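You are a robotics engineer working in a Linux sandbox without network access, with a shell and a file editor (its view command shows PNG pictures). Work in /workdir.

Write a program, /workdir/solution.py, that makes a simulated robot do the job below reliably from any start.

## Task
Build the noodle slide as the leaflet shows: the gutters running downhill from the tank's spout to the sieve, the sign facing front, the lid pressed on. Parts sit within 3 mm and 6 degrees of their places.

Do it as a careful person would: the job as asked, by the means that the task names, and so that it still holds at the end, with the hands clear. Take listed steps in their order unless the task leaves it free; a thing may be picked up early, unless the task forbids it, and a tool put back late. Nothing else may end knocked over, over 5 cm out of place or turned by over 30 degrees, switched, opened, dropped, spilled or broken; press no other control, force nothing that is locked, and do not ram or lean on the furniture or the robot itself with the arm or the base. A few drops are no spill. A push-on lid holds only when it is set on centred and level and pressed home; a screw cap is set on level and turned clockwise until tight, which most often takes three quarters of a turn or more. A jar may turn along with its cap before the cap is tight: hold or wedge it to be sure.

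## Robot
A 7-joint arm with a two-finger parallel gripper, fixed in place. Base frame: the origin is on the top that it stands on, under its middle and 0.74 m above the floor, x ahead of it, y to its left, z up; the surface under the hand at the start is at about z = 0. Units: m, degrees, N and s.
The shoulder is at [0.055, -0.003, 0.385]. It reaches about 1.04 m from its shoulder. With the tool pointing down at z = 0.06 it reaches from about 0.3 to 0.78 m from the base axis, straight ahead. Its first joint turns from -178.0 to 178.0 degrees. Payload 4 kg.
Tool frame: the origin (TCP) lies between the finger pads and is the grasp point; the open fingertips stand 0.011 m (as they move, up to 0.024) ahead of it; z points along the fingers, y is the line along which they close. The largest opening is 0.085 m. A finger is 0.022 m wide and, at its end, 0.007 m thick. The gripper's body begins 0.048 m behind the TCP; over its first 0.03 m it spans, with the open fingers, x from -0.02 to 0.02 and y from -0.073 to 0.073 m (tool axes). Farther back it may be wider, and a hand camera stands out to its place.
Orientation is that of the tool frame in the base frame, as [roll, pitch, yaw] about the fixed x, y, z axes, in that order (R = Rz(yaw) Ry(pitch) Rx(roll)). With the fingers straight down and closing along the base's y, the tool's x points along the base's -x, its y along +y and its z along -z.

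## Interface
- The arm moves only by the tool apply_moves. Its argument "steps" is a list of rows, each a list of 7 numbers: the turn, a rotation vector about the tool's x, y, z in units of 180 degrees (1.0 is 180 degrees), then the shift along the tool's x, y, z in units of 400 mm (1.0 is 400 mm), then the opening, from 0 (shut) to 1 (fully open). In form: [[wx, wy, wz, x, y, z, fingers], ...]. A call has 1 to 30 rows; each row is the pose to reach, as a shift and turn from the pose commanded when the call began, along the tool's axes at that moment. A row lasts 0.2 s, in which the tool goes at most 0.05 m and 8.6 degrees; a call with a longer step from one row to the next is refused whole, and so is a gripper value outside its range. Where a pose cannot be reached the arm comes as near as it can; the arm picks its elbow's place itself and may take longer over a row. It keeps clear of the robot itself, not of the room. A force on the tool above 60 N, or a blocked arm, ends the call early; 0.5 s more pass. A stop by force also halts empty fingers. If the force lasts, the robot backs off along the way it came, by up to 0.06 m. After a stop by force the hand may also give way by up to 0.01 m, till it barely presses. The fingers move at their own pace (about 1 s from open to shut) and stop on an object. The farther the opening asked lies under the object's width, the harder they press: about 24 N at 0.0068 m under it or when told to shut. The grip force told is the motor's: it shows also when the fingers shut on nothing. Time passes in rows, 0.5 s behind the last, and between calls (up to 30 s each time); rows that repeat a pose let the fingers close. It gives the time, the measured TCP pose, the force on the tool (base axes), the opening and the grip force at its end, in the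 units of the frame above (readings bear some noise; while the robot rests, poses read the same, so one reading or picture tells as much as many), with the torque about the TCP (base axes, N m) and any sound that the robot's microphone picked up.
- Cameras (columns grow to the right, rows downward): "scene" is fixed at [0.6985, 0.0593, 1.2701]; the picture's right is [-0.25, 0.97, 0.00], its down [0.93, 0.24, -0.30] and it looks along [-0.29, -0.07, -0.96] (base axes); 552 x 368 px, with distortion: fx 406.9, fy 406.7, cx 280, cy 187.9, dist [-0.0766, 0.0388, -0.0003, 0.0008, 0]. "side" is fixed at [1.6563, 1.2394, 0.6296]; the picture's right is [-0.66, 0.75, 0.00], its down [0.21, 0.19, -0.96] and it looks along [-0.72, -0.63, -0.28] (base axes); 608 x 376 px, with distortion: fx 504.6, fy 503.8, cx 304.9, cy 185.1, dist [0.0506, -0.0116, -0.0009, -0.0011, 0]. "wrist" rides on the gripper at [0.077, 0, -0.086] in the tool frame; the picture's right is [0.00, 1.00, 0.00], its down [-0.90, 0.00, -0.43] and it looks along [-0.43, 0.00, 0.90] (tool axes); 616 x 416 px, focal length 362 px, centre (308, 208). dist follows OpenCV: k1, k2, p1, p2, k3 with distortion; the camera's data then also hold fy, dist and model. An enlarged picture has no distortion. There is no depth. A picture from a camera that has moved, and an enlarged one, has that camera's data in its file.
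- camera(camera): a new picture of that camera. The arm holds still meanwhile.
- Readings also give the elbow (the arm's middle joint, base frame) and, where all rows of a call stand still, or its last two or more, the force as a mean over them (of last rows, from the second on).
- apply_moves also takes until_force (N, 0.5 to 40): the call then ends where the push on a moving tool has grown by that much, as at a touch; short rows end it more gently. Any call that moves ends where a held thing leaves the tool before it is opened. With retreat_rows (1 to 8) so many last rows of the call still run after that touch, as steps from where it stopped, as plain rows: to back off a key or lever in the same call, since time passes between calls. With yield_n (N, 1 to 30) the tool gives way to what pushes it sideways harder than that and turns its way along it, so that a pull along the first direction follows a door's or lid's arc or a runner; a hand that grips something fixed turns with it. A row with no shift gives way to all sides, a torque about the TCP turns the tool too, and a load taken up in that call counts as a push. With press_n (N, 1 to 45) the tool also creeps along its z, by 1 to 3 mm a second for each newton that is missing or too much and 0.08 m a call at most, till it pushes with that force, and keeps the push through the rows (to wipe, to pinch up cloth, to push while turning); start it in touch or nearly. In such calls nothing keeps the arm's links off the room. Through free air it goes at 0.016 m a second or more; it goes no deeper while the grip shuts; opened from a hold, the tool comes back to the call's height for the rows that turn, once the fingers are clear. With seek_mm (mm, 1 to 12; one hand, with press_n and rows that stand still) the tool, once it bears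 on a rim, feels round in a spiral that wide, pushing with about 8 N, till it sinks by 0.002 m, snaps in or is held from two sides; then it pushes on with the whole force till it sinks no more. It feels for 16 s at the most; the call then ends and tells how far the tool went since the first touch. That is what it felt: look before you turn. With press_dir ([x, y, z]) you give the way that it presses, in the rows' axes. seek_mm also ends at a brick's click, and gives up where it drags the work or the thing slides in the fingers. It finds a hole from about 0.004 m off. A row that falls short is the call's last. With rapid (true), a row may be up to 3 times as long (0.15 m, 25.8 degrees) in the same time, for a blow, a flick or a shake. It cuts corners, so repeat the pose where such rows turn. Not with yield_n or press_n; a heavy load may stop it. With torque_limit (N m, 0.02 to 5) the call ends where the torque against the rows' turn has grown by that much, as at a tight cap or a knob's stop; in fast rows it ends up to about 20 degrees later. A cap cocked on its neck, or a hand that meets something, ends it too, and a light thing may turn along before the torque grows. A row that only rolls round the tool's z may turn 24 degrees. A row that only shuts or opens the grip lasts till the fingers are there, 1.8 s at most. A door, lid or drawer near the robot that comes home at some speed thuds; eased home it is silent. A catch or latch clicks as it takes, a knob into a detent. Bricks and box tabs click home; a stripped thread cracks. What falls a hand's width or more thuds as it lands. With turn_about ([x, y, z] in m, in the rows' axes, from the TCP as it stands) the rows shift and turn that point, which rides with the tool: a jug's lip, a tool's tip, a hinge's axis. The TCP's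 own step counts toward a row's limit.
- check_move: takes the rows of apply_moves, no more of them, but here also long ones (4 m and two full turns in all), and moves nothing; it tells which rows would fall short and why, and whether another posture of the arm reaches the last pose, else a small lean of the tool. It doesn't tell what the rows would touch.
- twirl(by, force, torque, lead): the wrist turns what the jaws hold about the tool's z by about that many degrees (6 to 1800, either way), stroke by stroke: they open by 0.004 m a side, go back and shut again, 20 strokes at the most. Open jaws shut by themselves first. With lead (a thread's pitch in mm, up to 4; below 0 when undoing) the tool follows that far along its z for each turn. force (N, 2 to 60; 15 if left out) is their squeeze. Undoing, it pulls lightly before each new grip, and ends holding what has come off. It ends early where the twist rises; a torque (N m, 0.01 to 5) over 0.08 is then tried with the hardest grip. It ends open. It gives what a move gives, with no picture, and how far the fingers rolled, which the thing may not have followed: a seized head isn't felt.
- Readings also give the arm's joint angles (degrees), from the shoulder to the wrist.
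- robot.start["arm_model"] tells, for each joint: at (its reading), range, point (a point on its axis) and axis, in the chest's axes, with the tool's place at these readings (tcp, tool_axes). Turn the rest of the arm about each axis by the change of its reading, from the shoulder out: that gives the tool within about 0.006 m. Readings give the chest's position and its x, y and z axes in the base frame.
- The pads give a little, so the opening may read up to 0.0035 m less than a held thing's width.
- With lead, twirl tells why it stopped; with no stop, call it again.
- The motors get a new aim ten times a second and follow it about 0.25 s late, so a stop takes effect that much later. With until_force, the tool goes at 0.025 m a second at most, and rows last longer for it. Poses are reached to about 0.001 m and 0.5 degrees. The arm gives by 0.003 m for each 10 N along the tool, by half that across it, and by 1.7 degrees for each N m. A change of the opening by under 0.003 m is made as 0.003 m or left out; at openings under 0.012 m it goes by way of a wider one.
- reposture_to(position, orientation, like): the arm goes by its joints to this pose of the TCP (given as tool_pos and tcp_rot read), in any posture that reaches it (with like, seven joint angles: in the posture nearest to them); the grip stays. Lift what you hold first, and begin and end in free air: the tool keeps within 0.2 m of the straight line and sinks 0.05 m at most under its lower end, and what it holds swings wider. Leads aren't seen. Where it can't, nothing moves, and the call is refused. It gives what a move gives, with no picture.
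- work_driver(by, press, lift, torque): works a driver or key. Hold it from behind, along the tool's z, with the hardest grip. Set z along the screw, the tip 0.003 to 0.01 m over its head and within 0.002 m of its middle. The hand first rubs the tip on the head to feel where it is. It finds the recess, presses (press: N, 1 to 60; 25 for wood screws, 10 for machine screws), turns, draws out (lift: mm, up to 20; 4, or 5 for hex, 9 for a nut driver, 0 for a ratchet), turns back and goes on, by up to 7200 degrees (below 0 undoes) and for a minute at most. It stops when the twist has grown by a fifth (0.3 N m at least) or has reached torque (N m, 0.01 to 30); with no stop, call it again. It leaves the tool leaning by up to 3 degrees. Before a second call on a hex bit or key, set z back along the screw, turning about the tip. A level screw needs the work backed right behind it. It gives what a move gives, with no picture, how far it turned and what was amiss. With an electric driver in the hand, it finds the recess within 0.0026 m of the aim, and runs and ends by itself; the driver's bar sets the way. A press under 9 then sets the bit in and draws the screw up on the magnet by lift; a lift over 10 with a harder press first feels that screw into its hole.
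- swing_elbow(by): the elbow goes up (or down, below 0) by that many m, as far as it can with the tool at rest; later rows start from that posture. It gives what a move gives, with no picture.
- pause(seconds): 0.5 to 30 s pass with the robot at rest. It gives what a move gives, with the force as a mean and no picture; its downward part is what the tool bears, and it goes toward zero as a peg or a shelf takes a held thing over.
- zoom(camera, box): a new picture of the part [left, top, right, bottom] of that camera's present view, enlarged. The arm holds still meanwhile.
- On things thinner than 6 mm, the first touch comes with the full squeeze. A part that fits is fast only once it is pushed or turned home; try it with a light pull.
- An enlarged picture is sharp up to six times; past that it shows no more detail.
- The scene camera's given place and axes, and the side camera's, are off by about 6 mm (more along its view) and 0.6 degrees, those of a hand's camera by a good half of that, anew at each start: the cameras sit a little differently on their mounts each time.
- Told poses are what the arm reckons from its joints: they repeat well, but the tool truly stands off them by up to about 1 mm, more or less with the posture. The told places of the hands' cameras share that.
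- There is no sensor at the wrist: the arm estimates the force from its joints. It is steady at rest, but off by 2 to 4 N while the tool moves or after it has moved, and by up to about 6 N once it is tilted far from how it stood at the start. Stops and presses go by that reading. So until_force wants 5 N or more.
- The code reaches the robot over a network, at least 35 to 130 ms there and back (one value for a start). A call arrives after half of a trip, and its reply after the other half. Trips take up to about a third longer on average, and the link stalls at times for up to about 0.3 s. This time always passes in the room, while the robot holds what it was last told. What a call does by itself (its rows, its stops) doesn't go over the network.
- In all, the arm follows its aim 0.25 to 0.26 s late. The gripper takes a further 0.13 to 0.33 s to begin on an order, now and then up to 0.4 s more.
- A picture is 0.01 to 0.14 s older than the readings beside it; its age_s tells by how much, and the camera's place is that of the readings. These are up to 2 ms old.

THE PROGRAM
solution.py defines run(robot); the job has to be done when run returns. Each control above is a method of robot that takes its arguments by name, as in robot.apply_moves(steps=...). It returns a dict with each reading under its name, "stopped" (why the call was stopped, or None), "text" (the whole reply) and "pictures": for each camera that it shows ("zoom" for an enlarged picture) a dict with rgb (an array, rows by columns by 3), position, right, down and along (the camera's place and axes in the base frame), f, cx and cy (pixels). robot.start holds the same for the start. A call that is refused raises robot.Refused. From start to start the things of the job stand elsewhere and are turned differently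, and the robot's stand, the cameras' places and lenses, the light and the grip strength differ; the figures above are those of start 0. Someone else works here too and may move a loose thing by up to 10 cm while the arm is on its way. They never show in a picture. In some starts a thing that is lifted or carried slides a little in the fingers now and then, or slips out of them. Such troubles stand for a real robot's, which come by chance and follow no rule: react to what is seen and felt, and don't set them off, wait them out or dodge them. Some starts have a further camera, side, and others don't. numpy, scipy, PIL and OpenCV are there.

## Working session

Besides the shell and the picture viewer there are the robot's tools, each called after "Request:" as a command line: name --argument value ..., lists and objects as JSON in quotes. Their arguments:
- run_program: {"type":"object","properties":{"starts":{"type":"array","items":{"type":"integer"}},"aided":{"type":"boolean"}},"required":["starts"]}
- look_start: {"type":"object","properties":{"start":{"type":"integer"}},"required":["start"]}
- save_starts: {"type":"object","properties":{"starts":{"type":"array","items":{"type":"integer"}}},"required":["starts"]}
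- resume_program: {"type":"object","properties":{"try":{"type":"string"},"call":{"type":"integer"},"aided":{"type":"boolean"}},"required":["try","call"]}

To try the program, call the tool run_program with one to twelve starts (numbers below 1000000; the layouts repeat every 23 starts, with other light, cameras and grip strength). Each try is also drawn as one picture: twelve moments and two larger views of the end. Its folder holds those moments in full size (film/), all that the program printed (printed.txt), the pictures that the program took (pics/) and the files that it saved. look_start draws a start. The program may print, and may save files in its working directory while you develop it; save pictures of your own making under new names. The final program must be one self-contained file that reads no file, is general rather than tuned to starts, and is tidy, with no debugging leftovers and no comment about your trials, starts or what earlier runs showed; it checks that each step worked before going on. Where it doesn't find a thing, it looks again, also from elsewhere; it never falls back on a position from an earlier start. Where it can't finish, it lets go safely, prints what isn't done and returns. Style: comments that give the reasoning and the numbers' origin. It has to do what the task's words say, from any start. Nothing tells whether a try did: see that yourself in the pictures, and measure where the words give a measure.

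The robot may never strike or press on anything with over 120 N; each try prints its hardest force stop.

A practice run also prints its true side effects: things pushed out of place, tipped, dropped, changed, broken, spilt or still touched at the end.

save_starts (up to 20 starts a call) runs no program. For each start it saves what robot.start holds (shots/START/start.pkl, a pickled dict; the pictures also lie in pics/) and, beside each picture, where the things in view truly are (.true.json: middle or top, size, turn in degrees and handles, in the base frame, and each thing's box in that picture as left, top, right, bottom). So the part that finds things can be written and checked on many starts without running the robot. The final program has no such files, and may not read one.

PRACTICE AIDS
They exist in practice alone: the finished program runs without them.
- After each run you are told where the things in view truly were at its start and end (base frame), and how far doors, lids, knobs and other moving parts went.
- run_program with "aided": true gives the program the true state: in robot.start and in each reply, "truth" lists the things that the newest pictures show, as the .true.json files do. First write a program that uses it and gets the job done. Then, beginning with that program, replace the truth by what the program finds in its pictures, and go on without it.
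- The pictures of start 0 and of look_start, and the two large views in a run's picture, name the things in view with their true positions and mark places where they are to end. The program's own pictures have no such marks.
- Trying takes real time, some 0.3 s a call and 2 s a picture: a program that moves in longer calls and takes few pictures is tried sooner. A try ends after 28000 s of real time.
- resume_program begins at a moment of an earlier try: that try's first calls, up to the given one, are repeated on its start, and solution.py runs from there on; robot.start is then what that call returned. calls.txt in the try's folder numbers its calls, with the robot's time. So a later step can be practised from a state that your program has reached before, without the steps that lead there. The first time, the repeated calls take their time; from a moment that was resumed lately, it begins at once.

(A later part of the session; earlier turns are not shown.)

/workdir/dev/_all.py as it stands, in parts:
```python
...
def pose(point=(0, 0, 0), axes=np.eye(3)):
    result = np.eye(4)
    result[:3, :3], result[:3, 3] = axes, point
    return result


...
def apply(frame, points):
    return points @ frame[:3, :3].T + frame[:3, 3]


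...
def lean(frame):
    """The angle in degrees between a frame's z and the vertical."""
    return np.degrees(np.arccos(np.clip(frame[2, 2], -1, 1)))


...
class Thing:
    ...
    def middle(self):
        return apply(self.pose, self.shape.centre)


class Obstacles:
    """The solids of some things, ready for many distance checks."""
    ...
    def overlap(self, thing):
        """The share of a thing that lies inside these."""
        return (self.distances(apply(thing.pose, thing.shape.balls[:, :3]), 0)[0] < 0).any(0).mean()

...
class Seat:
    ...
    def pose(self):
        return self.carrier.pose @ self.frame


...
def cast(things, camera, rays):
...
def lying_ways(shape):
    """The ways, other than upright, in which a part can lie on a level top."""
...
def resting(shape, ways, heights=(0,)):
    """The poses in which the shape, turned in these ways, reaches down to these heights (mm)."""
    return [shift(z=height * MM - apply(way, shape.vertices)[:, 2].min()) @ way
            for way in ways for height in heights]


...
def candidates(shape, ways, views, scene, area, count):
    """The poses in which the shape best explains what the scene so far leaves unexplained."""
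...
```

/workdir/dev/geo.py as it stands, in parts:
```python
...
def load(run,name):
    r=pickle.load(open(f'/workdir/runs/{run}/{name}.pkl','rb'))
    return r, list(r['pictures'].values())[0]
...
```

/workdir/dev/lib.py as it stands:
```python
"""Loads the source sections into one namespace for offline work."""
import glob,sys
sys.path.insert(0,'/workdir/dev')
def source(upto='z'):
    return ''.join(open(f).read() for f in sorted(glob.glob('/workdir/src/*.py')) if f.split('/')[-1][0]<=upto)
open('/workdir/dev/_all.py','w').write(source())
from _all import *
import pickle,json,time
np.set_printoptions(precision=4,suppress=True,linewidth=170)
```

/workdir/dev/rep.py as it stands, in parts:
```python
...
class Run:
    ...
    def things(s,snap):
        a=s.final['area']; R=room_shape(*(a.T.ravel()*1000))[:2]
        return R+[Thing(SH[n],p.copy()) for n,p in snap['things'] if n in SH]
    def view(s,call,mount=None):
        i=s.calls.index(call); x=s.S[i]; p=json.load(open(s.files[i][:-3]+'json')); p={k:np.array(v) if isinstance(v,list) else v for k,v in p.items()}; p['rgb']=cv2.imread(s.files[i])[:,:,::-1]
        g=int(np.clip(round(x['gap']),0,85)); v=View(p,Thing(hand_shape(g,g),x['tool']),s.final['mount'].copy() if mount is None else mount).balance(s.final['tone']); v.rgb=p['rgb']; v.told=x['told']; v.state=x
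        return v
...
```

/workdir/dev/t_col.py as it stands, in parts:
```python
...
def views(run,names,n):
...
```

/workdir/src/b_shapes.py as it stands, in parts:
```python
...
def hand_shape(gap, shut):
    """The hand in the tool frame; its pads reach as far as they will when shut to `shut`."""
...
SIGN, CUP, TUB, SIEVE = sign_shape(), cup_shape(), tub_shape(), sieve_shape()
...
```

Request:
run_program --starts '[0]' --aided true

```text
start 0: the program ran to its end; ended at 107 s after 63 calls; force stops 0; side effects: none; picture: runs/019_start0/film.png
truly, at the start (base frame, m): slide board middle [0.314, -0.067, 0.016], turned 85.0 degrees; one ring bamboo pole middle [0.202, 0.496, 0.038], turned 119.0 degrees; two ring bamboo pole middle [-0.024, 0.459, 0.058], turned 28.0 degrees; three ring bamboo pole middle [0.2, 0.33, 0.085], turned 90.0 degrees; four ring bamboo pole middle [0.14, 0.39, 0.105], turned 90.0 degrees; five ring bamboo pole middle [0.14, 0.27, 0.125], turned 90.0 degrees; six ring bamboo pole middle [0.14, 0.33, 0.145], turned 90.0 degrees; bamboo gutter middle [0.546, -0.498, 0.024], turned -102.0 degrees; bamboo gutter middle [0.425, -0.448, 0.024], turned 86.0 degrees; bamboo gutter middle [0.345, -0.426, 0.024], turned 90.0 degrees; bamboo gutter middle [0.261, -0.408, 0.024], turned 76.0 degrees; bamboo gutter middle [0.158, -0.41, 0.024], turned 91.0 degrees; wooden tub middle [0.318, 0.254, 0.018], turned 75.0 degrees; noodle sieve middle [0.309, 0.44, 0.018], turned -7.0 degrees; dipping cup middle [0.509, 0.145, 0.024], turned 45.0 degrees; dipping cup middle [0.519, 0.273, 0.024], turned 122.0 degrees
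truly, at the end (base frame, m): slide board middle [0.314, -0.067, 0.016], turned 85.0 degrees; one ring bamboo pole middle [0.202, 0.496, 0.038], turned 119.0 degrees; two ring bamboo pole middle [-0.024, 0.459, 0.058], turned 28.0 degrees; three ring bamboo pole middle [0.2, 0.33, 0.085], turned 90.0 degrees; four ring bamboo pole middle [0.14, 0.39, 0.105], turned 90.0 degrees; five ring bamboo pole middle [0.14, 0.27, 0.125], turned 90.0 degrees; six ring bamboo pole middle [0.14, 0.33, 0.145], turned 90.0 degrees; bamboo gutter middle [0.546, -0.498, 0.024], turned -102.0 degrees; bamboo gutter middle [0.425, -0.448, 0.024], turned 86.0 degrees; bamboo gutter middle [0.345, -0.426, 0.024], turned 90.0 degrees; bamboo gutter middle [0.261, -0.408, 0.024], turned 76.0 degrees; bamboo gutter middle [0.158, -0.41, 0.024], turned 91.0 degrees; wooden tub middle [0.318, 0.254, 0.018], turned 75.0 degrees; noodle sieve middle [0.309, 0.44, 0.018], turned -7.0 degrees; dipping cup middle [0.509, 0.145, 0.024], turned 45.0 degrees; dipping cup middle [0.519, 0.273, 0.024], turned 122.0 degrees
(-50, 0.42, 0.45, 0, 0, -100) [ -53   15   -4   81    1   84 -101] off [-0.01 -0.01  0.  ] model [  84.   84. -100.]
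  swing [ -53   15   -4   81    1   84 -101] off [-0.01 -0.01  0.  ] model [  84.   84. -100.]
(-30, 0.45, 0.45, 0, 0, 0) [-50  22 -31  74  11  87 -10] off [-0.03 -0.05 -0.01] model [86. 86. -0.]
  swing [-38  20 -12  75   4  86  -4] off [-0.01 -0.02 -0.  ] model [86. 86. -0.]
(-30, 0.45, 0.45, 45, 0, 0) [-46  23 -22  88 -39  71   8] off [-0.02 -0.04 -0.  ] model [76. 70. 14.]
  swing [-46  23 -22  88 -39  71   8] off [-0.02 -0.04 -0.  ] model [76. 70. 14.]
(-30, 0.47, 0.43, 45, 0, 0) [-44  27 -22  86 -38  69   9] off [-0.02 -0.05 -0.  ] model [75. 68. 16.]
(0, 0.47, 0.43, 45, 0, 0) [-21  28 -32  86 -33  66   5] off [ 0.01 -0.08 -0.01] model [74. 68. 16.]
  swing [-15  27 -22  86 -38  69   9] off [ 0.   -0.05 -0.  ] model [74. 68. 16.]
(-30, 0.47, 0.43, 45, 0, 0) [-38  26 -11  86 -43  72  13] off [-0.01 -0.03 -0.  ] model [75. 68. 16.]
  swing [-38  26 -11  86 -43  72  13] off [-0.01 -0.03 -0.  ] model [75. 68. 16.]
(-30, 0.47, 0.43, 70, 0, 0) [-44  35 -21  96 -67  68  35] off [-0.03 -0.05 -0.01] model [77. 50. 38.]
  swing [-36  33  -9  97 -71  73  37] off [-0.01 -0.03 -0.  ] model [77. 49. 38.]
(-30, 0.47, 0.43, 70, 0, 90) [-42  35 -18  97 -68  69 126] off [-0.03 -0.05 -0.01] model [ 77.  49. 129.]
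  swing [-30  33   1  97 -75  78 129] off [-0. -0. -0.] model [ 77.  49. 129.]
(-30, 0.47, 0.43, 70, 0, -90) [-22  33  12  98 -78  83 -50] off [ 0.01  0.02 -0.  ] model [ 77.  49. -52.]
  swing [-22  33  12  98 -78  83 -50] off [ 0.01  0.02 -0.  ] model [ 77.  50. -52.]
(-30, 0.47, 0.43, 0, 0, 160) [-33  22  -5  74   2  84 158] off [-0.01 -0.01 -0.  ] model [ 83.  83. 160.]
  swing [-33  22  -5  74   2  84 158] off [-0.01 -0.01 -0.  ] model [ 83.  83. 160.]
(-30, 0.47, 0.4, 0, 0, 160) [-34  23  -5  79   2  78 158] off [-0.01 -0.01  0.  ] model [ 78.  78. 160.]
(-10, 0.47, 0.4, 0, 0, 160) [-18  23 -11  79   5  78 156] off [-0.   -0.03 -0.  ] model [ 78.  78. 160.]
  swing [-18  23 -11  79   5  78 156] off [-0.   -0.03 -0.  ] model [ 78.  78. 160.]
(-10, 0.47, 0.4, 0, 30, 160) [-18  25 -12  84   3 101 156] off [-0.   -0.03 -0.  ] model [101. 101. 160.]
  swing [-18  25 -12  84   3 101 156] off [-0.   -0.03 -0.  ] model [101. 101. 160.]
(-10, 0.47, 0.4, 0, 0, 0) [ 4 23 22 79 -8 79  8] off [ 0.01  0.04 -0.  ] model [79. 79. -0.]
unwound [-14  12  -6  72   1  96  -1] off [-0.   -0.01  0.  ] model [96. 96.  0.]
calls 63 cpu 1
```

```bash
cd /workdir/dev && ls ../runs/019_start0/pics; python - <<'E'
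from lib import *
import glob
tool=pickle.load(open('/workdir/runs/019_start0/tool.pkl','rb')); ims=[]
for f in [sorted(glob.glob(f'/workdir/runs/019_start0/pics/*{k}.png'))[-1] for k in ('zoom','wrist')]:
    p=json.load(open(f[:-3]+'json')); im=cv2.imread(f); R=np.array([p['right'],p['down'],p['along']]); h=hand_shape(0,0)
    g=np.stack(np.meshgrid(np.arange(im.shape[1]),np.arange(im.shape[0])),-1).reshape(-1,2)
    if 'zoom' in f:
        m=np.zeros(im.shape[:2],np.uint8)
        for b in h.balls:
            c=R@(apply(tool,b[:3])-p['position']); cv2.circle(m,(int(p['cx']+p['f']*c[0]/c[2]),int(p['cy']+p['f']*c[1]/c[2])),int(p['f']*b[3]/c[2]),1,-1)
    else:
        m=(cast([Thing(h,tool)],pose(p['position'],R.T),np.c_[(g-[p['cx'],p['cy']])/p['f'],np.ones(len(g))])[2]==0).reshape(im.shape[:2]).astype(np.uint8)
    im=np.clip(im.astype(float)**.7*5.3,0,255).astype(np.uint8)
    cv2.drawContours(im,cv2.findContours(m,cv2.RETR_LIST,cv2.CHAIN_APPROX_NONE)[0],-1,(0,0,255),1); ims.append(cv2.resize(im,None,fx=500/im.shape[0],fy=500/im.shape[0]))
cv2.imwrite('/workdir/view/a.png',np.hstack(ims))
E
```

```text
000_scene.json
000_scene.png
000_side.json
000_side.png
000_wrist.json
000_wrist.png
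079_wrist.json
079_wrist.png
080_side.json
080_side.png
081_zoom.json
081_zoom.png
```

View /workdir/view/a.png

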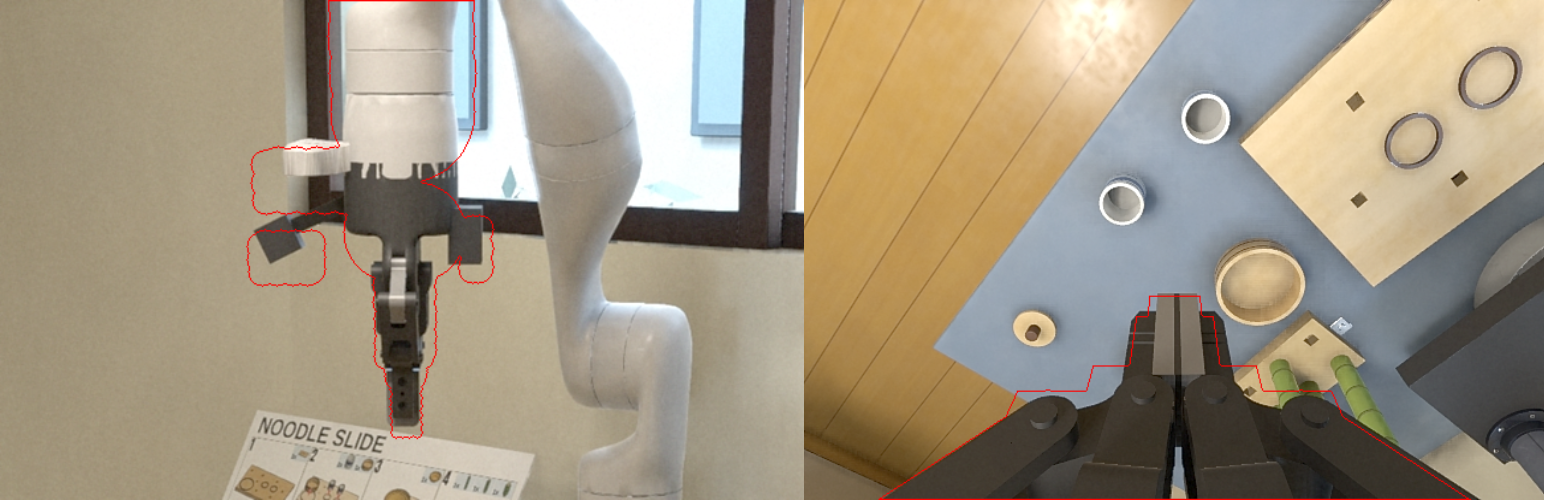

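```bash
cd /workdir && export OMP_NUM_THREADS=1 && awk '/#60 /,/#86 /' runs/018_start0/log.txt | grep -v "^   at\|board \[" | cut -c1-150 | head -14; python dev/rep.py a 018_start0 | cut -c1-200; python dev/rep.py a 018_start0 74 77 80 83 96 99
```

```text
  #60 t=129.7 n=3  [0.5109, 0.1457, 0.0393] F [-0.7, 0.7, 1.1] gap 0.0483 q [ 13  62 -10  81  12  54  -5]  
  #61 t=131.6 n=6  [0.5111, 0.1459, 0.0689] F [-1.0, -0.1, -0.7] gap 0.0483 q [ 13  59 -10  81  12  57  -5]  
  #62 camera 
   refine cup q=0.87 [-0.3 -0.1 0.1 | 0.0 -0.0 -0.5]  TRUE-err [ 0.7  0.3 -0.4] yaw 0.0 tilt 0
 PUT cup on board 1
  #63 t=133.3 n=4  [0.5111, 0.1458, 0.0986] F [0.2, -0.2, -0.2] gap 0.0483 q [ 13  56 -10  81  11  60  -4]  
  #64 t=135.0 n=12  [0.4226, 0.0867, 0.0993] F [0.1, 0.2, 0.1] gap 0.0168 q [  7  48 -10 104  12  46  -7] stopped in row 6: the held thing left th 
!! TROUBLE in travel stopped in row 6: the held thing left the tool; the commanded pose is now the measured one
  #65 pause 
 STOCK
  #66 t=141.7 n=12  [0.4223, 0.087, 0.44] F [-0.2, -0.4, -0.8] gap 0.0 q [  5  21 -14  77   5  99   0]  
  #67 t=145.9 n=18  [0.0761, 0.4601, 0.5197] F [-0.4, 0.0, 1.4] gap 0.0 q [ 54  14 -49  76  17  80   2]  
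  #68 t=147.4 n=4  [0.0756, 0.4595, 0.5195] F [-0.9, 0.1, 1.2] gap 0.0 q [ 53  14 -49  77  16  80   2]  
  #69 camera 
[5, 8, 11, 14, 17, 20, 23, 26, 30, 34, 37, 40, 45, 47, 52, 56, 59, 62, 69, 72, 75, 79, 82, 85, 89, 92, 95, 98, 101, 104, 107, 111, 115, 118, 121, 126, 128, 136, 139, 142, 146, 148, 153, 157, 160, 163,
```

View /workdir/view/a.png

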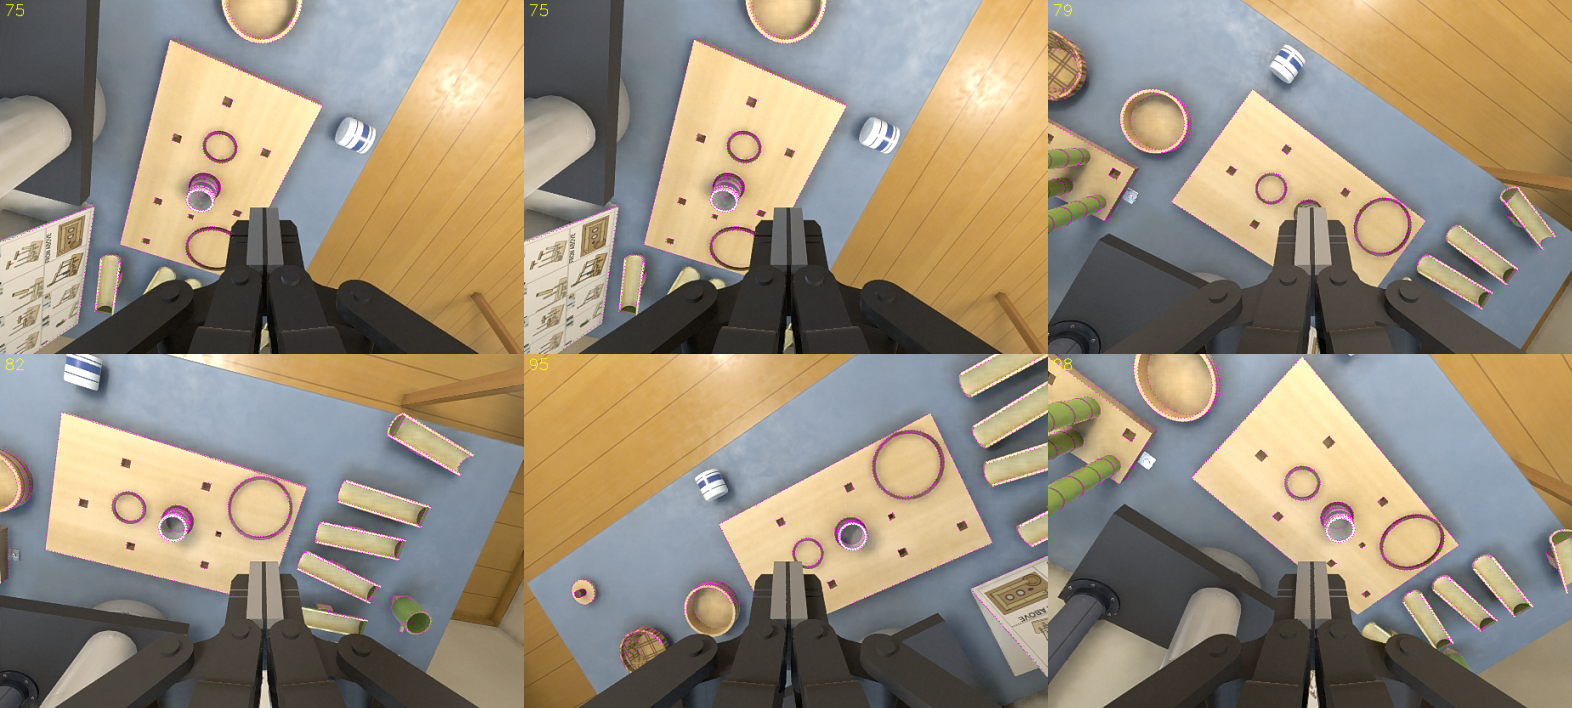

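```bash
cd /workdir/dev && export OMP_NUM_THREADS=1 && cat > t_cand.py <<'E'
from rep import *
def case(run,calls,shape,stage):
    r=Run(run); views=[r.view(c) for c in calls]; W=r.things(views[0].state['before']); area=r.final['area']
    ways=[np.eye(4),*lying_ways(shape)]; t0=time.time()
    for s,f in candidates(shape,resting(shape,ways,(0,26)),views,W,area,12): 
        t=Thing(shape,f); print(round(s,2),t.middle.round(3),round(lean(f)),'overlap',round(Obstacles(W).overlap(t),2))
    print(time.time()-t0)
case('018_start0',[69,72,75,79,82,85],CUP,1)
E
python t_cand.py
```

```text
2.66 [ 0.005 -0.225  0.024] 180 overlap 0.89
2.64 [-0.01  -0.235  0.025] 90 overlap 1.0
2.64 [ 0.005 -0.24   0.024] 0 overlap 1.0
2.63 [ 0.    -0.23   0.025] 90 overlap 0.94
2.62 [ 0.01 -0.22  0.05] 0 overlap 0.76
2.61 [ 0.01  -0.205  0.051] 90 overlap 0.51
2.6 [-0.025 -0.255  0.024] 0 overlap 1.0
2.6 [ 0.02  -0.2    0.051] 90 overlap 0.31
2.59 [ 0.025 -0.2    0.05 ] 180 overlap 0.32
2.59 [ 0.005 -0.225  0.025] 90 overlap 0.87
2.57 [ 0.005 -0.23   0.025] 90 overlap 1.0
2.56 [-0.005 -0.23   0.025] 90 overlap 0.99
0.5445551872253418
```

```bash
cd /workdir; ls; wc -l src/*.py; cat build.sh; cat dev/hook.py; cat dev/ed.py
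```

```text
build.sh
dev
pics
runs
shots
solution.py
src
src_018
src_old
start0
view
   84 src/a_head.py
  272 src/b_shapes.py
  212 src/c_space.py
  210 src/d_grips.py
   51 src/e_colours.py
  169 src/f_sight.py
  134 src/g_search.py
  116 src/h_arm.py
  205 src/i_bench.py
  389 src/j_job.py
 1842 total
#!/bin/bash
# build.sh [final] [extra.py]
cd /workdir; cat src/*.py > solution.py
if [ "$1" != final ]; then cat dev/hook.py $1 >> solution.py; fi
python3 -c "import ast;ast.parse(open('solution.py').read())" && wc -l solution.py


# ===== development harness
import pickle as _pk, time as _tm, traceback as _tb
_LOG=open('log.txt','w'); _STATE=[]; _N=[0]; _JOB=[None]; _TRUTH=[None]
np.set_printoptions(precision=4,suppress=True,linewidth=200)
def log(*a): print(*a,file=_LOG,flush=True)
def _fmt(T):
    t=twist(T); return '['+' '.join(f'{x*1e3:.1f}' for x in t[:3])+' | '+' '.join(f'{x:.1f}' for x in np.degrees(t[3:]))+']'
def _delta(a,b):
    return '['+' '.join(f'{x*1e3:.1f}' for x in (b-a)[:3,3])+' | '+' '.join(f'{x:.1f}' for x in np.degrees(Rotation.from_matrix(b[:3,:3]@a[:3,:3].T).as_rotvec()))+']'
_TN={'board':'slide board','gutter':'bamboo gutter','tub':'wooden tub','sieve':'noodle sieve','cup':'dipping cup'}
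_TN.update({f'{k+1}-ring pole':w+' ring bamboo pole' for k,w in enumerate('one two three four five six'.split())})
def _err(th):
    c=[t for t in _TRUTH[0] or [] if t['name']==_TN.get(th.shape.name)]
    if not c: return ''
    t=min(c,key=lambda t:np.linalg.norm(th.middle-t['centre'])); yaw=np.degrees(np.arctan2(th.pose[1,0],th.pose[0,0]))-t['yaw']; n=th.shape.turns
    return f" TRUE-err {np.round((th.middle-t['centre'])*1e3,1)} yaw {wrap(yaw*n)/n if n else 0:.1f} tilt {t['tilt']}"
class _Proxy:
    def __init__(s,r): s.r=r; s.start=r.start; s.Refused=r.Refused
    def __getattr__(s,name):
        def call(**kw):
            _N[0]+=1; r=getattr(s.r,name)(**kw)
            if r.get('truth'): _TRUTH[0]=r['truth']
            if name=='apply_moves':
                extra=[l for l in r['text'].split('\n') if not l.startswith(('joints allow','chest','mean force','time:','tool_pos','tcp_rot','contact_force','moment','finger_gap','grip_force','joint angles','elbow'))]
                log(f"  #{_N[0]} t={r['time']} n={len(kw['steps'])}",{k:v for k,v in kw.items() if k!='steps'} or '',r['tool_pos'],'F',r['contact_force'],'gap',r['finger_gap'],'q',np.round(r['joint angles']).astype(int),(r['stopped'] or '')[:40],' '.join(x for x in extra if x!=r['stopped'])[:300])
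            else: log(f'  #{_N[0]} {name}',r['text'][:400] if name=='check_move' else '')
            return r
        return call
def _wrap(cls,name,after=None,before=None):
    f=getattr(cls,name,None)
    if f is None: return
    def g(self,*a,**k):
        pre=before(self,*a,**k) if before else None
        try: r=f(self,*a,**k)
        except Trouble as e:
            if not getattr(e,'logged',0): log('!! TROUBLE in',name,e); print('T',_N[0],name,str(e)[:40]); e.logged=1
            raise
        if after: after(self,r,pre,*a,**k)
        return r
    setattr(cls,name,g)
def _snap(s): return dict(things=[(t.shape.name,t.pose.copy()) for t in s.things],mount=s.mount.copy(),tone=s.tone,area=s.area)
def _looked(s,v,pre):
    if _STATE: _STATE[-1]['after']=pre
    _STATE.append(dict(call=_N[0],told=v.told,tool=s.arm.tool,gap=s.arm.gap,load=s.arm.load and (s.arm.load.shape.name,s.arm.load.pose),before=pre,fits=[]))
_wrap(Bench,'look',_looked,_snap)
def _refined(s,r,pre,th,views,*a,**k):
    log('   refine',th.shape.name,f'q={r:.2f}',_delta(pre,th.pose),_err(th))
    if len(views)==1 and (not _STATE[-1]['fits'] or _STATE[-1]['fits'][0][0]==th.shape.name): _STATE[-1]['fits'].append((th.shape.name,pre,th.pose.copy(),r))
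_wrap(Bench,'refine',_refined,lambda s,th,*a,**k:th.pose.copy())
_wrap(Bench,'find',lambda s,r,pre,sh,*a,**k:log('   find',sh.name,r and _fmt(r.pose)))
_wrap(Bench,'measure_board',lambda s,r,pre,v:log('SURVEY mount',_fmt(s.mount),'tone',s.tone,'area',s.area.ravel(),'board',_fmt(s.board.pose),_err(s.board),'cpu',round(_tm.process_time())))
_wrap(Job,'check_carrier',lambda s,r,pre,c,v,*a:log('   board',_delta(s.board_home,s.board.pose),'agree %.2f %d'%agreement(s.board,[v],s.things)))
_wrap(Job,'pick',None,lambda s,th,g,*a:log(' PICK',th.shape.name,_fmt(th.pose),'opening',g.opening,'polar',polar(th.pose@g.pose).round(2)))
_wrap(Job,'put',None,lambda s,seats:log(' PUT',s.held.shape.name,'on',seats and seats[0].carrier.shape.name,len(seats)))
_wrap(Job,'take_stock',lambda s,*a:log('NOTE stock done',len(s.built()),'missing',[x.name for x in s.missing()],'cpu',round(_tm.process_time())),lambda s:log(' STOCK'))
_wrap(Job,'set_down',lambda s,*a:log('NOTE set down')); _wrap(Job,'choose',lambda s,r,pre,st,g:log('NOTE detour',r[2].carrier.shape.name,_fmt(r[2].pose)) if r[2] is not g else None)
_wrap(Job,'empty_hand'); _wrap(Arm,'unwind',lambda s,*a:log('NOTE unwind'))
_wander=wander
def wander(*a):
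    r=_wander(*a); log('NOTE wander',r and len(r)); return r
_wrap(Bench,'search',lambda s,r,pre,sh,v,w,sp,*a:log('NOTE search',sh.name,len(w),'merit %.2f agree %.2f'%(r[0],r[1] or 0),r[2] and _fmt(r[2].pose),_err(r[2]) if r[2] else '') if s.board_home is not None else None)
_wrap(Job,'do',None,lambda s,st:log('STEP',st.shape.name,st.where,'cpu',round(_tm.process_time())))
_wrap(Arm,'feel',lambda s,r,pre,t,*a,**k:log('   feel',r,'left',_delta(t,s.tool)))
_wrap(Arm,'go',lambda s,r,pre,t,*a,**k:log('   at',_delta(t,s.tool)) if apart(t,s.tool)[0]>.0003 else None)
_wrap(Arm,'travel')
_wrap(Job,'__init__',lambda s,*a:_JOB.__setitem__(0,s))
def _keep(s,r,pre):
    _pk.dump(dict(_snap(s),fallen=[t.fallen for t in s.things],parts=[s.things.index(x.part) if x.part else None for x in s.steps],tool=s.arm.tool,truth=_TRUTH[0]),open(f'stock{_N[0]}.pkl','wb'))
_wrap(Job,'take_stock',_keep)
_wrap(Job,'empty_hand',None,lambda s:_pk.dump(dict(_snap(s),held=s.held and s.things.index(s.held),parts=[s.things.index(x.part) if x.part else None for x in s.steps],sweeps=s.sweeps),open(f'before{_N[0]}.pkl','wb')))
_run=run
def run(robot):
    try: _run(_Proxy(robot))
    except Exception as e: log(_tb.format_exc()); print('EXC',_N[0],repr(e)[:150])
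    finally:
        if _STATE: _STATE[-1]['after']=_snap(_JOB[0])
        _pk.dump(_STATE,open('state.pkl','wb')); print('calls',_N[0],'cpu',round(_tm.process_time()))
def sub(f,a,b,n=1):
    f='/workdir/'+f; s=open(f).read(); assert a in s,(f,a[:60]); open(f,'w').write(s.replace(a,b,n))
def cut(f,a,b,new):
    """replace from the start of a up to (not including) b"""
    f='/workdir/'+f; s=open(f).read(); i=s.index(a); j=s.index(b,i+1) if b else len(s); open(f,'w').write(s[:i]+new+s[j:])
```

```bash
cd /workdir; cat src/a_head.py src/b_shapes.py
```

```text
"""Builds the noodle slide in the leaflet's order.

Every part has a small mesh model. The hand camera finds a part by its colours
and then fits the model's edges to the pictures: on the table, in the fingers
and in its place. A planner picks a grip that is clear of everything both where
the part is and where it goes. Lengths are in metres unless a comment says mm.
"""
import contextlib
import functools
import heapq
import itertools

import cv2
import numpy as np
from scipy.spatial.transform import Rotation

MM = 0.001
UP = np.array([0.0, 0.0, 1.0])


# ---------------------------------------------------------------- rigid poses

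def pose(point=(0, 0, 0), axes=np.eye(3)):
    result = np.eye(4)
    result[:3, :3], result[:3, 3] = axes, point
    return result


def shift(x=0.0, y=0.0, z=0.0):
    return pose((x, y, z))


def turn(axis, degrees):
    first, second = {"x": (1, 2), "y": (2, 0), "z": (0, 1)}[axis]
    result, sine = np.eye(4), np.sin(np.radians(degrees))
    result[first, first] = result[second, second] = np.cos(np.radians(degrees))
    result[second, first], result[first, second] = sine, -sine
    return result


def inverse(frame):
    return pose(-frame[:3, :3].T @ frame[:3, 3], frame[:3, :3].T)


def apply(frame, points):
    return points @ frame[:3, :3].T + frame[:3, 3]


def nudge(vector):
    """The pose of a small shift and rotation vector."""
    return pose(vector[:3], Rotation.from_rotvec(vector[3:]).as_matrix())


def twist(frame):
    return np.r_[frame[:3, 3], Rotation.from_matrix(frame[:3, :3]).as_rotvec()]


def apart(a, b):
    """Distance and angle in degrees between two poses."""
    step = twist(inverse(a) @ b)
    return np.linalg.norm(step[:3]), np.degrees(np.linalg.norm(step[3:]))


def between(a, b, share):
    return a @ nudge(twist(inverse(a) @ b) * share)


def lean(frame):
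    """The angle in degrees between a frame's z and the vertical."""
    return np.degrees(np.arccos(np.clip(frame[2, 2], -1, 1)))


def raised(frame, height):
    return shift(z=height) @ frame


def unit(vectors):
    return vectors / np.maximum(np.linalg.norm(vectors, axis=-1, keepdims=True), 1e-12)


def wrap(degrees):
    return (degrees + 180) % 360 - 180


# --------------------------------------------------------------------- shapes
# Sizes are in mm, measured by fitting these models to close-up pictures.

TABLE, WOOD, CREAM, GREEN, NODE, BROWN, WHITE, BLUE, WEAVE, HOLE, PAPER, PRINT, UNKNOWN = range(13)


class Shape:
    """A coloured mesh for the camera, and boxes and tubes for clearance checks."""

    def __init__(self, name, turns=1):
        self.name = name
        self.turns = turns  # symmetry about z: it looks the same this often in a turn (0: round)
        self.vertices, self.faces, self.colours, self.solids = [], [], [], []

    def sweep(self, rings, colours, frame=np.eye(4)):
        """Joins rings of points by four-sided faces."""
        rings = np.array(rings, float) * MM
        count, size = rings.shape[:2]
        first = sum(map(len, self.vertices))
        ring, at = np.meshgrid(np.arange(count - 1) * size, np.arange(size), indexing="ij")
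        after = (at + 1) % size
        corners = np.stack([ring + at, ring + after, ring + size + after, ring + size + at], -1)
        colours = np.array(colours)
        self.vertices.append(apply(frame, rings.reshape(-1, 3)))
        self.faces.append(first + corners.reshape(-1, 4))
        self.colours.append(np.broadcast_to(
            colours[:, None] if colours.ndim == 1 else colours, ring.shape).ravel())
        return self

    def lathe(self, profile, colours, frame=np.eye(4), sides=32):
        """A round body from (radius, height) pairs."""
        angles = np.arange(sides) * 2 * np.pi / sides
        # Corners stand out by as much as the flats fall short of the circle.
        circle = np.c_[np.cos(angles), np.sin(angles)] * 2 / (1 + np.cos(np.pi / sides))
        return self.sweep([np.c_[r * circle, np.full(sides, z)] for r, z in profile], colours, frame)

    def prism(self, profile, colours, frame=np.eye(4)):
        """A four-sided body from (half length, half width, height) triples."""
        return self.sweep([[(a, b, z), (-a, b, z), (-a, -b, z), (a, -b, z)] for a, b, z in profile],
                          colours, frame)

    def block(self, a, b, low, high, colours, frame=np.eye(4)):
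        self.prism([(0, 0, low), (a, b, low), (a, b, high), (0, 0, high)], colours, frame)
        return self.solid_box(a, b, low, high, frame)

    def patch(self, a, b, colour, frame):
        """A flat mark on a face, such as the mouth of a hole."""
        return self.prism([(a, b, 0.02), (0, 0, 0.02)], colour, frame)

    def solid_box(self, a, b, low, high, frame=np.eye(4)):
        centre = frame @ shift(z=(low + high) / 2 * MM)
        self.solids.append((centre, np.array([a, b, (high - low) / 2]) * MM, False))
        return self

    def solid_tube(self, inner, outer, low, high, frame=np.eye(4)):
        centre = frame @ shift(z=(low + high) / 2 * MM)
        middle, half = ((outer + inner) / 2, (outer - inner) / 2) if inner else (0, outer)
        self.solids.append((centre, np.array([middle, half, (high - low) / 2]) * MM, True))
        return self

    def finish(self):
        """Lists the edges with the two faces that meet in each."""
        self.vertices, self.faces, self.colours = map(
            np.concatenate, (self.vertices, self.faces, self.colours))
        quads = self.vertices[self.faces]
        self.normals = unit(np.cross(quads[:, 2] - quads[:, 0], quads[:, 3] - quads[:, 1]))
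        sides = {}
        for face, corners in enumerate(self.faces):
            for ends in zip(corners, np.roll(corners, -1)):
                sides.setdefault(tuple(sorted(ends)), []).append(face)
        edges = np.array([(*ends, faces[0], faces[-1]) for ends, faces in sides.items()])
        length = np.linalg.norm(self.vertices[edges[:, 0]] - self.vertices[edges[:, 1]], axis=1)
        self.edges = edges[length > 0.1 * MM]
        left, right = self.edges[:, 2], self.edges[:, 3]
        # An edge shows where the surface bends by over 25 degrees, changes colour or ends.
        self.marked = (((self.normals[left] * self.normals[right]).sum(1) < 0.9)
                       | (self.colours[left] != self.colours[right]) | (left == right))
        low, high = self.vertices.min(0), self.vertices.max(0)
        self.centre, self.height = (low + high) / 2, high[2]
        self.radius = np.linalg.norm(self.vertices - self.centre, axis=1).max()
        return self

    def balls(self):
        """Rows of (x, y, z, radius) that fill the solids, for checks of a moving body."""
        def spread(reach, radius):
            return np.linspace(-reach, reach, 1 + int(np.ceil(2 * reach / max(1.3 * radius, 6 * MM))))

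        result = []
        for frame, (a, b, c), round_ in self.solids:
            radius = min(b, c) if round_ else min(a, b, c, 10 * MM)
            if round_:
                ring = a + b - radius
                angles = spread(np.pi * ring, radius) / max(ring, 1e-9)
                points = [(ring * np.cos(angle), ring * np.sin(angle), z)
                          for angle in angles for z in spread(c - radius, radius / 2)]
            else:
                points = list(itertools.product(*(spread(half - radius, radius) for half in (a, b, c))))
            result.append(np.c_[apply(frame, np.array(points)), np.full(len(points), radius)])
        return np.concatenate(result)


def at_mm(x=0.0, y=0.0, z=0.0):
    return shift(x * MM, y * MM, z * MM)


# The board's x runs along it, away from the tank; its inscribed front faces -y.
BOARD_TOP = 26
POLE_HOLES = {1: (-40, -75.5), 2: (105, -75.5), 3: (165, 17.5),
              4: (70, 77.5), 5: (-75, 77.5), 6: (-187, 77.5)}
SIGN_HOLE = (-85, 7.5)
CUP_RINGS = ((-5, 2.5), (85, 2.5))
TUB_RING = (-148, -63.7)
RACK_TOP = 22
RACK_HOLES = [(x, y) for x in (-90, -30, 30) for y in (-30, 30)]
RACK_SIGN_HOLE = (95, 30)
TENON = 15  # every peg is this long, and ends in a 3 mm taper
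GUTTER_RIM = at_mm(z=40.3) @ turn("y", 5)  # the channel falls by 5 degrees towards +x


def board_shape():
    shape = Shape("board").block(220, 127.5, 0, BOARD_TOP, WOOD)
    for hole in POLE_HOLES.values():
        shape.patch(7.2, 7.2, HOLE, at_mm(*hole, BOARD_TOP))
    shape.patch(5.2, 5.2, HOLE, at_mm(*SIGN_HOLE, BOARD_TOP))
    for centre, inner, outer in [(c, 25.5, 29.9) for c in CUP_RINGS] + [(TUB_RING, 56.1, 61)]:
        frame = at_mm(*centre, BOARD_TOP)
        shape.lathe([(outer, 0), (outer, 5.5), (inner, 5.5), (inner, 0)], BROWN, frame)
        shape.solid_tube(inner, outer, 0, 6, frame)
    return shape.finish()


def rack_shape():
    shape = Shape("rack").block(115, 55, 0, RACK_TOP, WOOD)
    for hole in RACK_HOLES:
        shape.patch(7.7, 7.7, HOLE, at_mm(*hole, RACK_TOP))
    shape.patch(5.7, 5.7, HOLE, at_mm(*RACK_SIGN_HOLE, RACK_TOP))
    return shape.solid_box(137, 11, 0, 6).finish()  # with the tabs that screw it down


def pole_shape(rings):
    top = 35 + 40 * rings
    shape = Shape(f"{rings}-ring pole", turns=4)
    shape.prism([(0, 0, 0), (5.2, 5.2, 0), (7, 7, 3), (7, 7, TENON)], CREAM)
    shape.prism([(7, 7, top - TENON), (7, 7, top - 3), (5.2, 5.2, top), (0, 0, top)], CREAM)
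    profile = [(0, TENON), (13.7, TENON), (14.45, TENON + 0.8)]
    for ring in range(rings):
        profile += [(14.45, 36.2 + 40 * ring), (14.7, 37.5 + 40 * ring), (14.45, 38.8 + 40 * ring)]
    profile += [(14.45, top - TENON - 0.8), (13.7, top - TENON), (0, top - TENON)]
    shape.lathe(profile, [GREEN] * 2 + [GREEN, NODE, NODE] * rings + [GREEN] * 3, sides=24)
    return shape.solid_tube(0, 14.7, TENON, top - TENON).solid_box(7, 7, 0, top).finish()


def gutter_shape():
    angles = np.linspace(np.pi, 0, 13)
    rings = [[(x, r * np.cos(a), -r * np.sin(a)) for x, r in ((-85, 18), (85, 18), (85, 22), (-85, 22))]
             for a in angles]
    rings = [[np.mean(rings[0], 0)] * 4] + rings + [[np.mean(rings[-1], 0)] * 4]
    colours = [[CREAM] * 4] + [[CREAM, CREAM, GREEN, CREAM]] * 12 + [[CREAM] * 4]
    shape = Shape("gutter").sweep(rings, colours, GUTTER_RIM)
    # The high end is closed by a dark green wall.
    wall = [[(x, r * np.cos(a), 0.05 - r * np.sin(a) - (0 if r else 8)) for a in angles]
            for x, r in ((-84, 0), (-84, 19), (-78, 19), (-78, 0))]
    shape.sweep(wall, GREEN, GUTTER_RIM).block(17, 17, 0, 20, WOOD)
    for half_width, depth in ((22, 7), (19.5, 14), (13, 22)):
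        shape.solid_box(85, half_width, -depth, 0, GUTTER_RIM)
    return shape.finish()


def tank_shape():
    spout = at_mm(29, 0, 31.5) @ turn("y", 101.5)
    shape = Shape("tank").block(17, 17, 0, 20, WOOD)
    shape.lathe([(0, 20), (28, 20), (28, 80), (23.9, 80), (23.9, 25), (0, 25)], GREEN)
    shape.lathe([(0, -4), (5, -4), (5, 27.7), (0, 27.7)], CREAM, spout, sides=16)
    return shape.solid_tube(0, 28, 20, 80).solid_tube(0, 5, 0, 28, spout).finish()


def lid_shape():
    profile = [(0, 0), (21.2, 0), (24, 4), (24, 7), (28.9, 7), (28.9, 12), (8.9, 12),
               (8.9, 26.6), (7.4, 28.1), (0, 28.1)]
    shape = Shape("lid", turns=0).lathe(profile, [WOOD] * 6 + [BROWN] * 3)
    return shape.solid_tube(0, 24, 0, 7).solid_tube(0, 29, 7, 12).solid_tube(0, 9, 12, 28).finish()


def sign_shape():
    """Its two faces are lettered alike and look along y, as the board's front does."""
    shape = Shape("sign", turns=2).prism([(0, 0, 0), (3.2, 3.2, 0), (5, 5, 3), (5, 5, TENON)], BROWN)
    shape.block(11.8, 11.6, TENON, 22.8, BROWN).block(5.7, 5.5, 22.8, 65.3, BROWN)
    shape.block(19.9, 5.5, 65.3, 174.8, BLUE)
    for side in (0, 180):
        face = turn("z", side) @ at_mm(y=-5.5) @ turn("x", 90)
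        shape.patch(19.8, 3, WHITE, face @ at_mm(y=68.4)).patch(9, 42, PRINT, face @ at_mm(y=127))
    return shape.solid_box(5, 5, 0, TENON).finish()


def cup_shape():
    wall = [(24.45, z) for z in (0, 12.1, 13.8, 24, 35.9, 40, 41.7, 48)]
    profile = [(0, 0), *wall, (20.85, 48), (20.85, 5.2), (0, 5.2)]
    shape = Shape("cup", turns=0).lathe(profile, [WHITE] + [WHITE, BLUE] * 3 + [WHITE] * 4)
    return shape.solid_tube(20.8, 24.5, 0, 48).solid_tube(0, 24, 0, 5).finish()


def tub_shape():
    profile = [(0, 0), (55, 0), (55, 10.6), (55, 13.2), (55, 26.6), (55, 29.2), (55, 36), (49.8, 36),
               (49.8, 5), (0, 5)]
    shape = Shape("tub", turns=0).lathe(profile, [WOOD, WOOD, BROWN, WOOD, BROWN] + [WOOD] * 4)
    return shape.solid_tube(49.8, 55, 0, 36).solid_tube(0, 55, 0, 5).finish()


def sieve_shape():
    profile = [(0, 0), (36.2, 0), (46, 22), (55.8, 22), (55.8, 36), (51.7, 36), (51.7, 26), (43.8, 26),
               (33.9, 4), (0, 4)]
    shape = Shape("sieve", turns=0).lathe(profile, WEAVE)
    shape.solid_tube(51.7, 55.8, 22, 36).solid_tube(43, 55, 22, 26)
    return shape.solid_tube(34, 44, 4, 22).solid_tube(0, 37, 0, 4).finish()


def leaflet_shape():
    """A sheet that leans back on a strut, with its foot along y."""
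    sheet = at_mm(z=4) @ turn("y", -28)
    shape = Shape("leaflet").block(1, 209, 0, 305, PAPER, sheet)
    return shape.solid_box(60, 209, 0, 100, at_mm(x=-120)).finish()


def stand_shape():
    """The plate, pedestal, first link and post of the robot's own stand."""
    shape = Shape("stand").block(103, 173, 75, 101, UNKNOWN, at_mm(22.5, 42.5))
    for x, y, radius, high in ((60, 0, 80, 75), (60, 0, 50, 440), (-44, 169, 28, 1000)):
        shape.lathe([(radius, 0), (radius, high), (0, high)], UNKNOWN, at_mm(x, y), sides=16)
        shape.solid_tube(0, radius, 0, high, at_mm(x, y))
    return shape.finish()


def finger_swing(gap):
    """The angle from the tool's z (radians) of the 57 mm links on which the fingers swing."""
    return np.arcsin((gap / 2 - 5.3) / 57.15)


def fingertip(gap):
    """How far the tips stand ahead of the TCP."""
    return 24.3 - 57.15 * (1 - np.cos(finger_swing(gap)))


@functools.cache
def hand_shape(gap, shut):
    """The hand in the tool frame; its pads reach as far as they will when shut to `shut`."""
    shape, tip, half = Shape("hand"), fingertip(gap), gap / 2
    # The outer links fold like elbows, so the hand stays over 120 mm wide when it is shut.
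    crank = 0.58 - finger_swing(gap)
    joints = np.array([(30.6, -83.5), (30.6 + 32 * np.cos(crank), -83.5 + 32 * np.sin(crank)),
                       (half + 25, tip - 51)])
    for side in (np.eye(4), turn("z", 180)):
        shape.block(11, 3.75, tip - 37, fingertip(shut), UNKNOWN, side @ at_mm(y=half + 3.75))
        shape.block(8, 3, tip - 37, tip - 6, UNKNOWN, side @ at_mm(y=half + 8))
        shape.block(14, 9, tip - 54, tip - 34, UNKNOWN, side @ at_mm(y=half + 9))
        shape.block(20, 9, -60, tip - 48, UNKNOWN, side @ at_mm(y=half + 20))
        for start, along in zip(joints, np.diff(joints, axis=0)):
            frame = side @ at_mm(0, *start) @ turn("x", -np.degrees(np.arctan2(*along)))
            shape.block(14, 7, -7, np.hypot(*along) + 7, UNKNOWN, frame)
    shape.block(20, max(half + 20, 38), -90, min(tip - 52, -48), UNKNOWN)
    shape.solid_tube(0, 41, -145, -78).solid_tube(0, 48, -330, -140)
    shape.solid_box(25, 23, -113, -77, at_mm(x=78))  # the camera
    shape.solid_box(48, 49, -166, -124, at_mm(x=48)).solid_box(12, 21, -123, -79, at_mm(x=-47))
    return shape.finish()


LEAFLET, STAND = leaflet_shape(), stand_shape()
BOARD, RACK, GUTTER, TANK, LID = board_shape(), rack_shape(), gutter_shape(), tank_shape(), lid_shape()
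SIGN, CUP, TUB, SIEVE = sign_shape(), cup_shape(), tub_shape(), sieve_shape()
POLES = {rings: pole_shape(rings) for rings in range(1, 7)}
```

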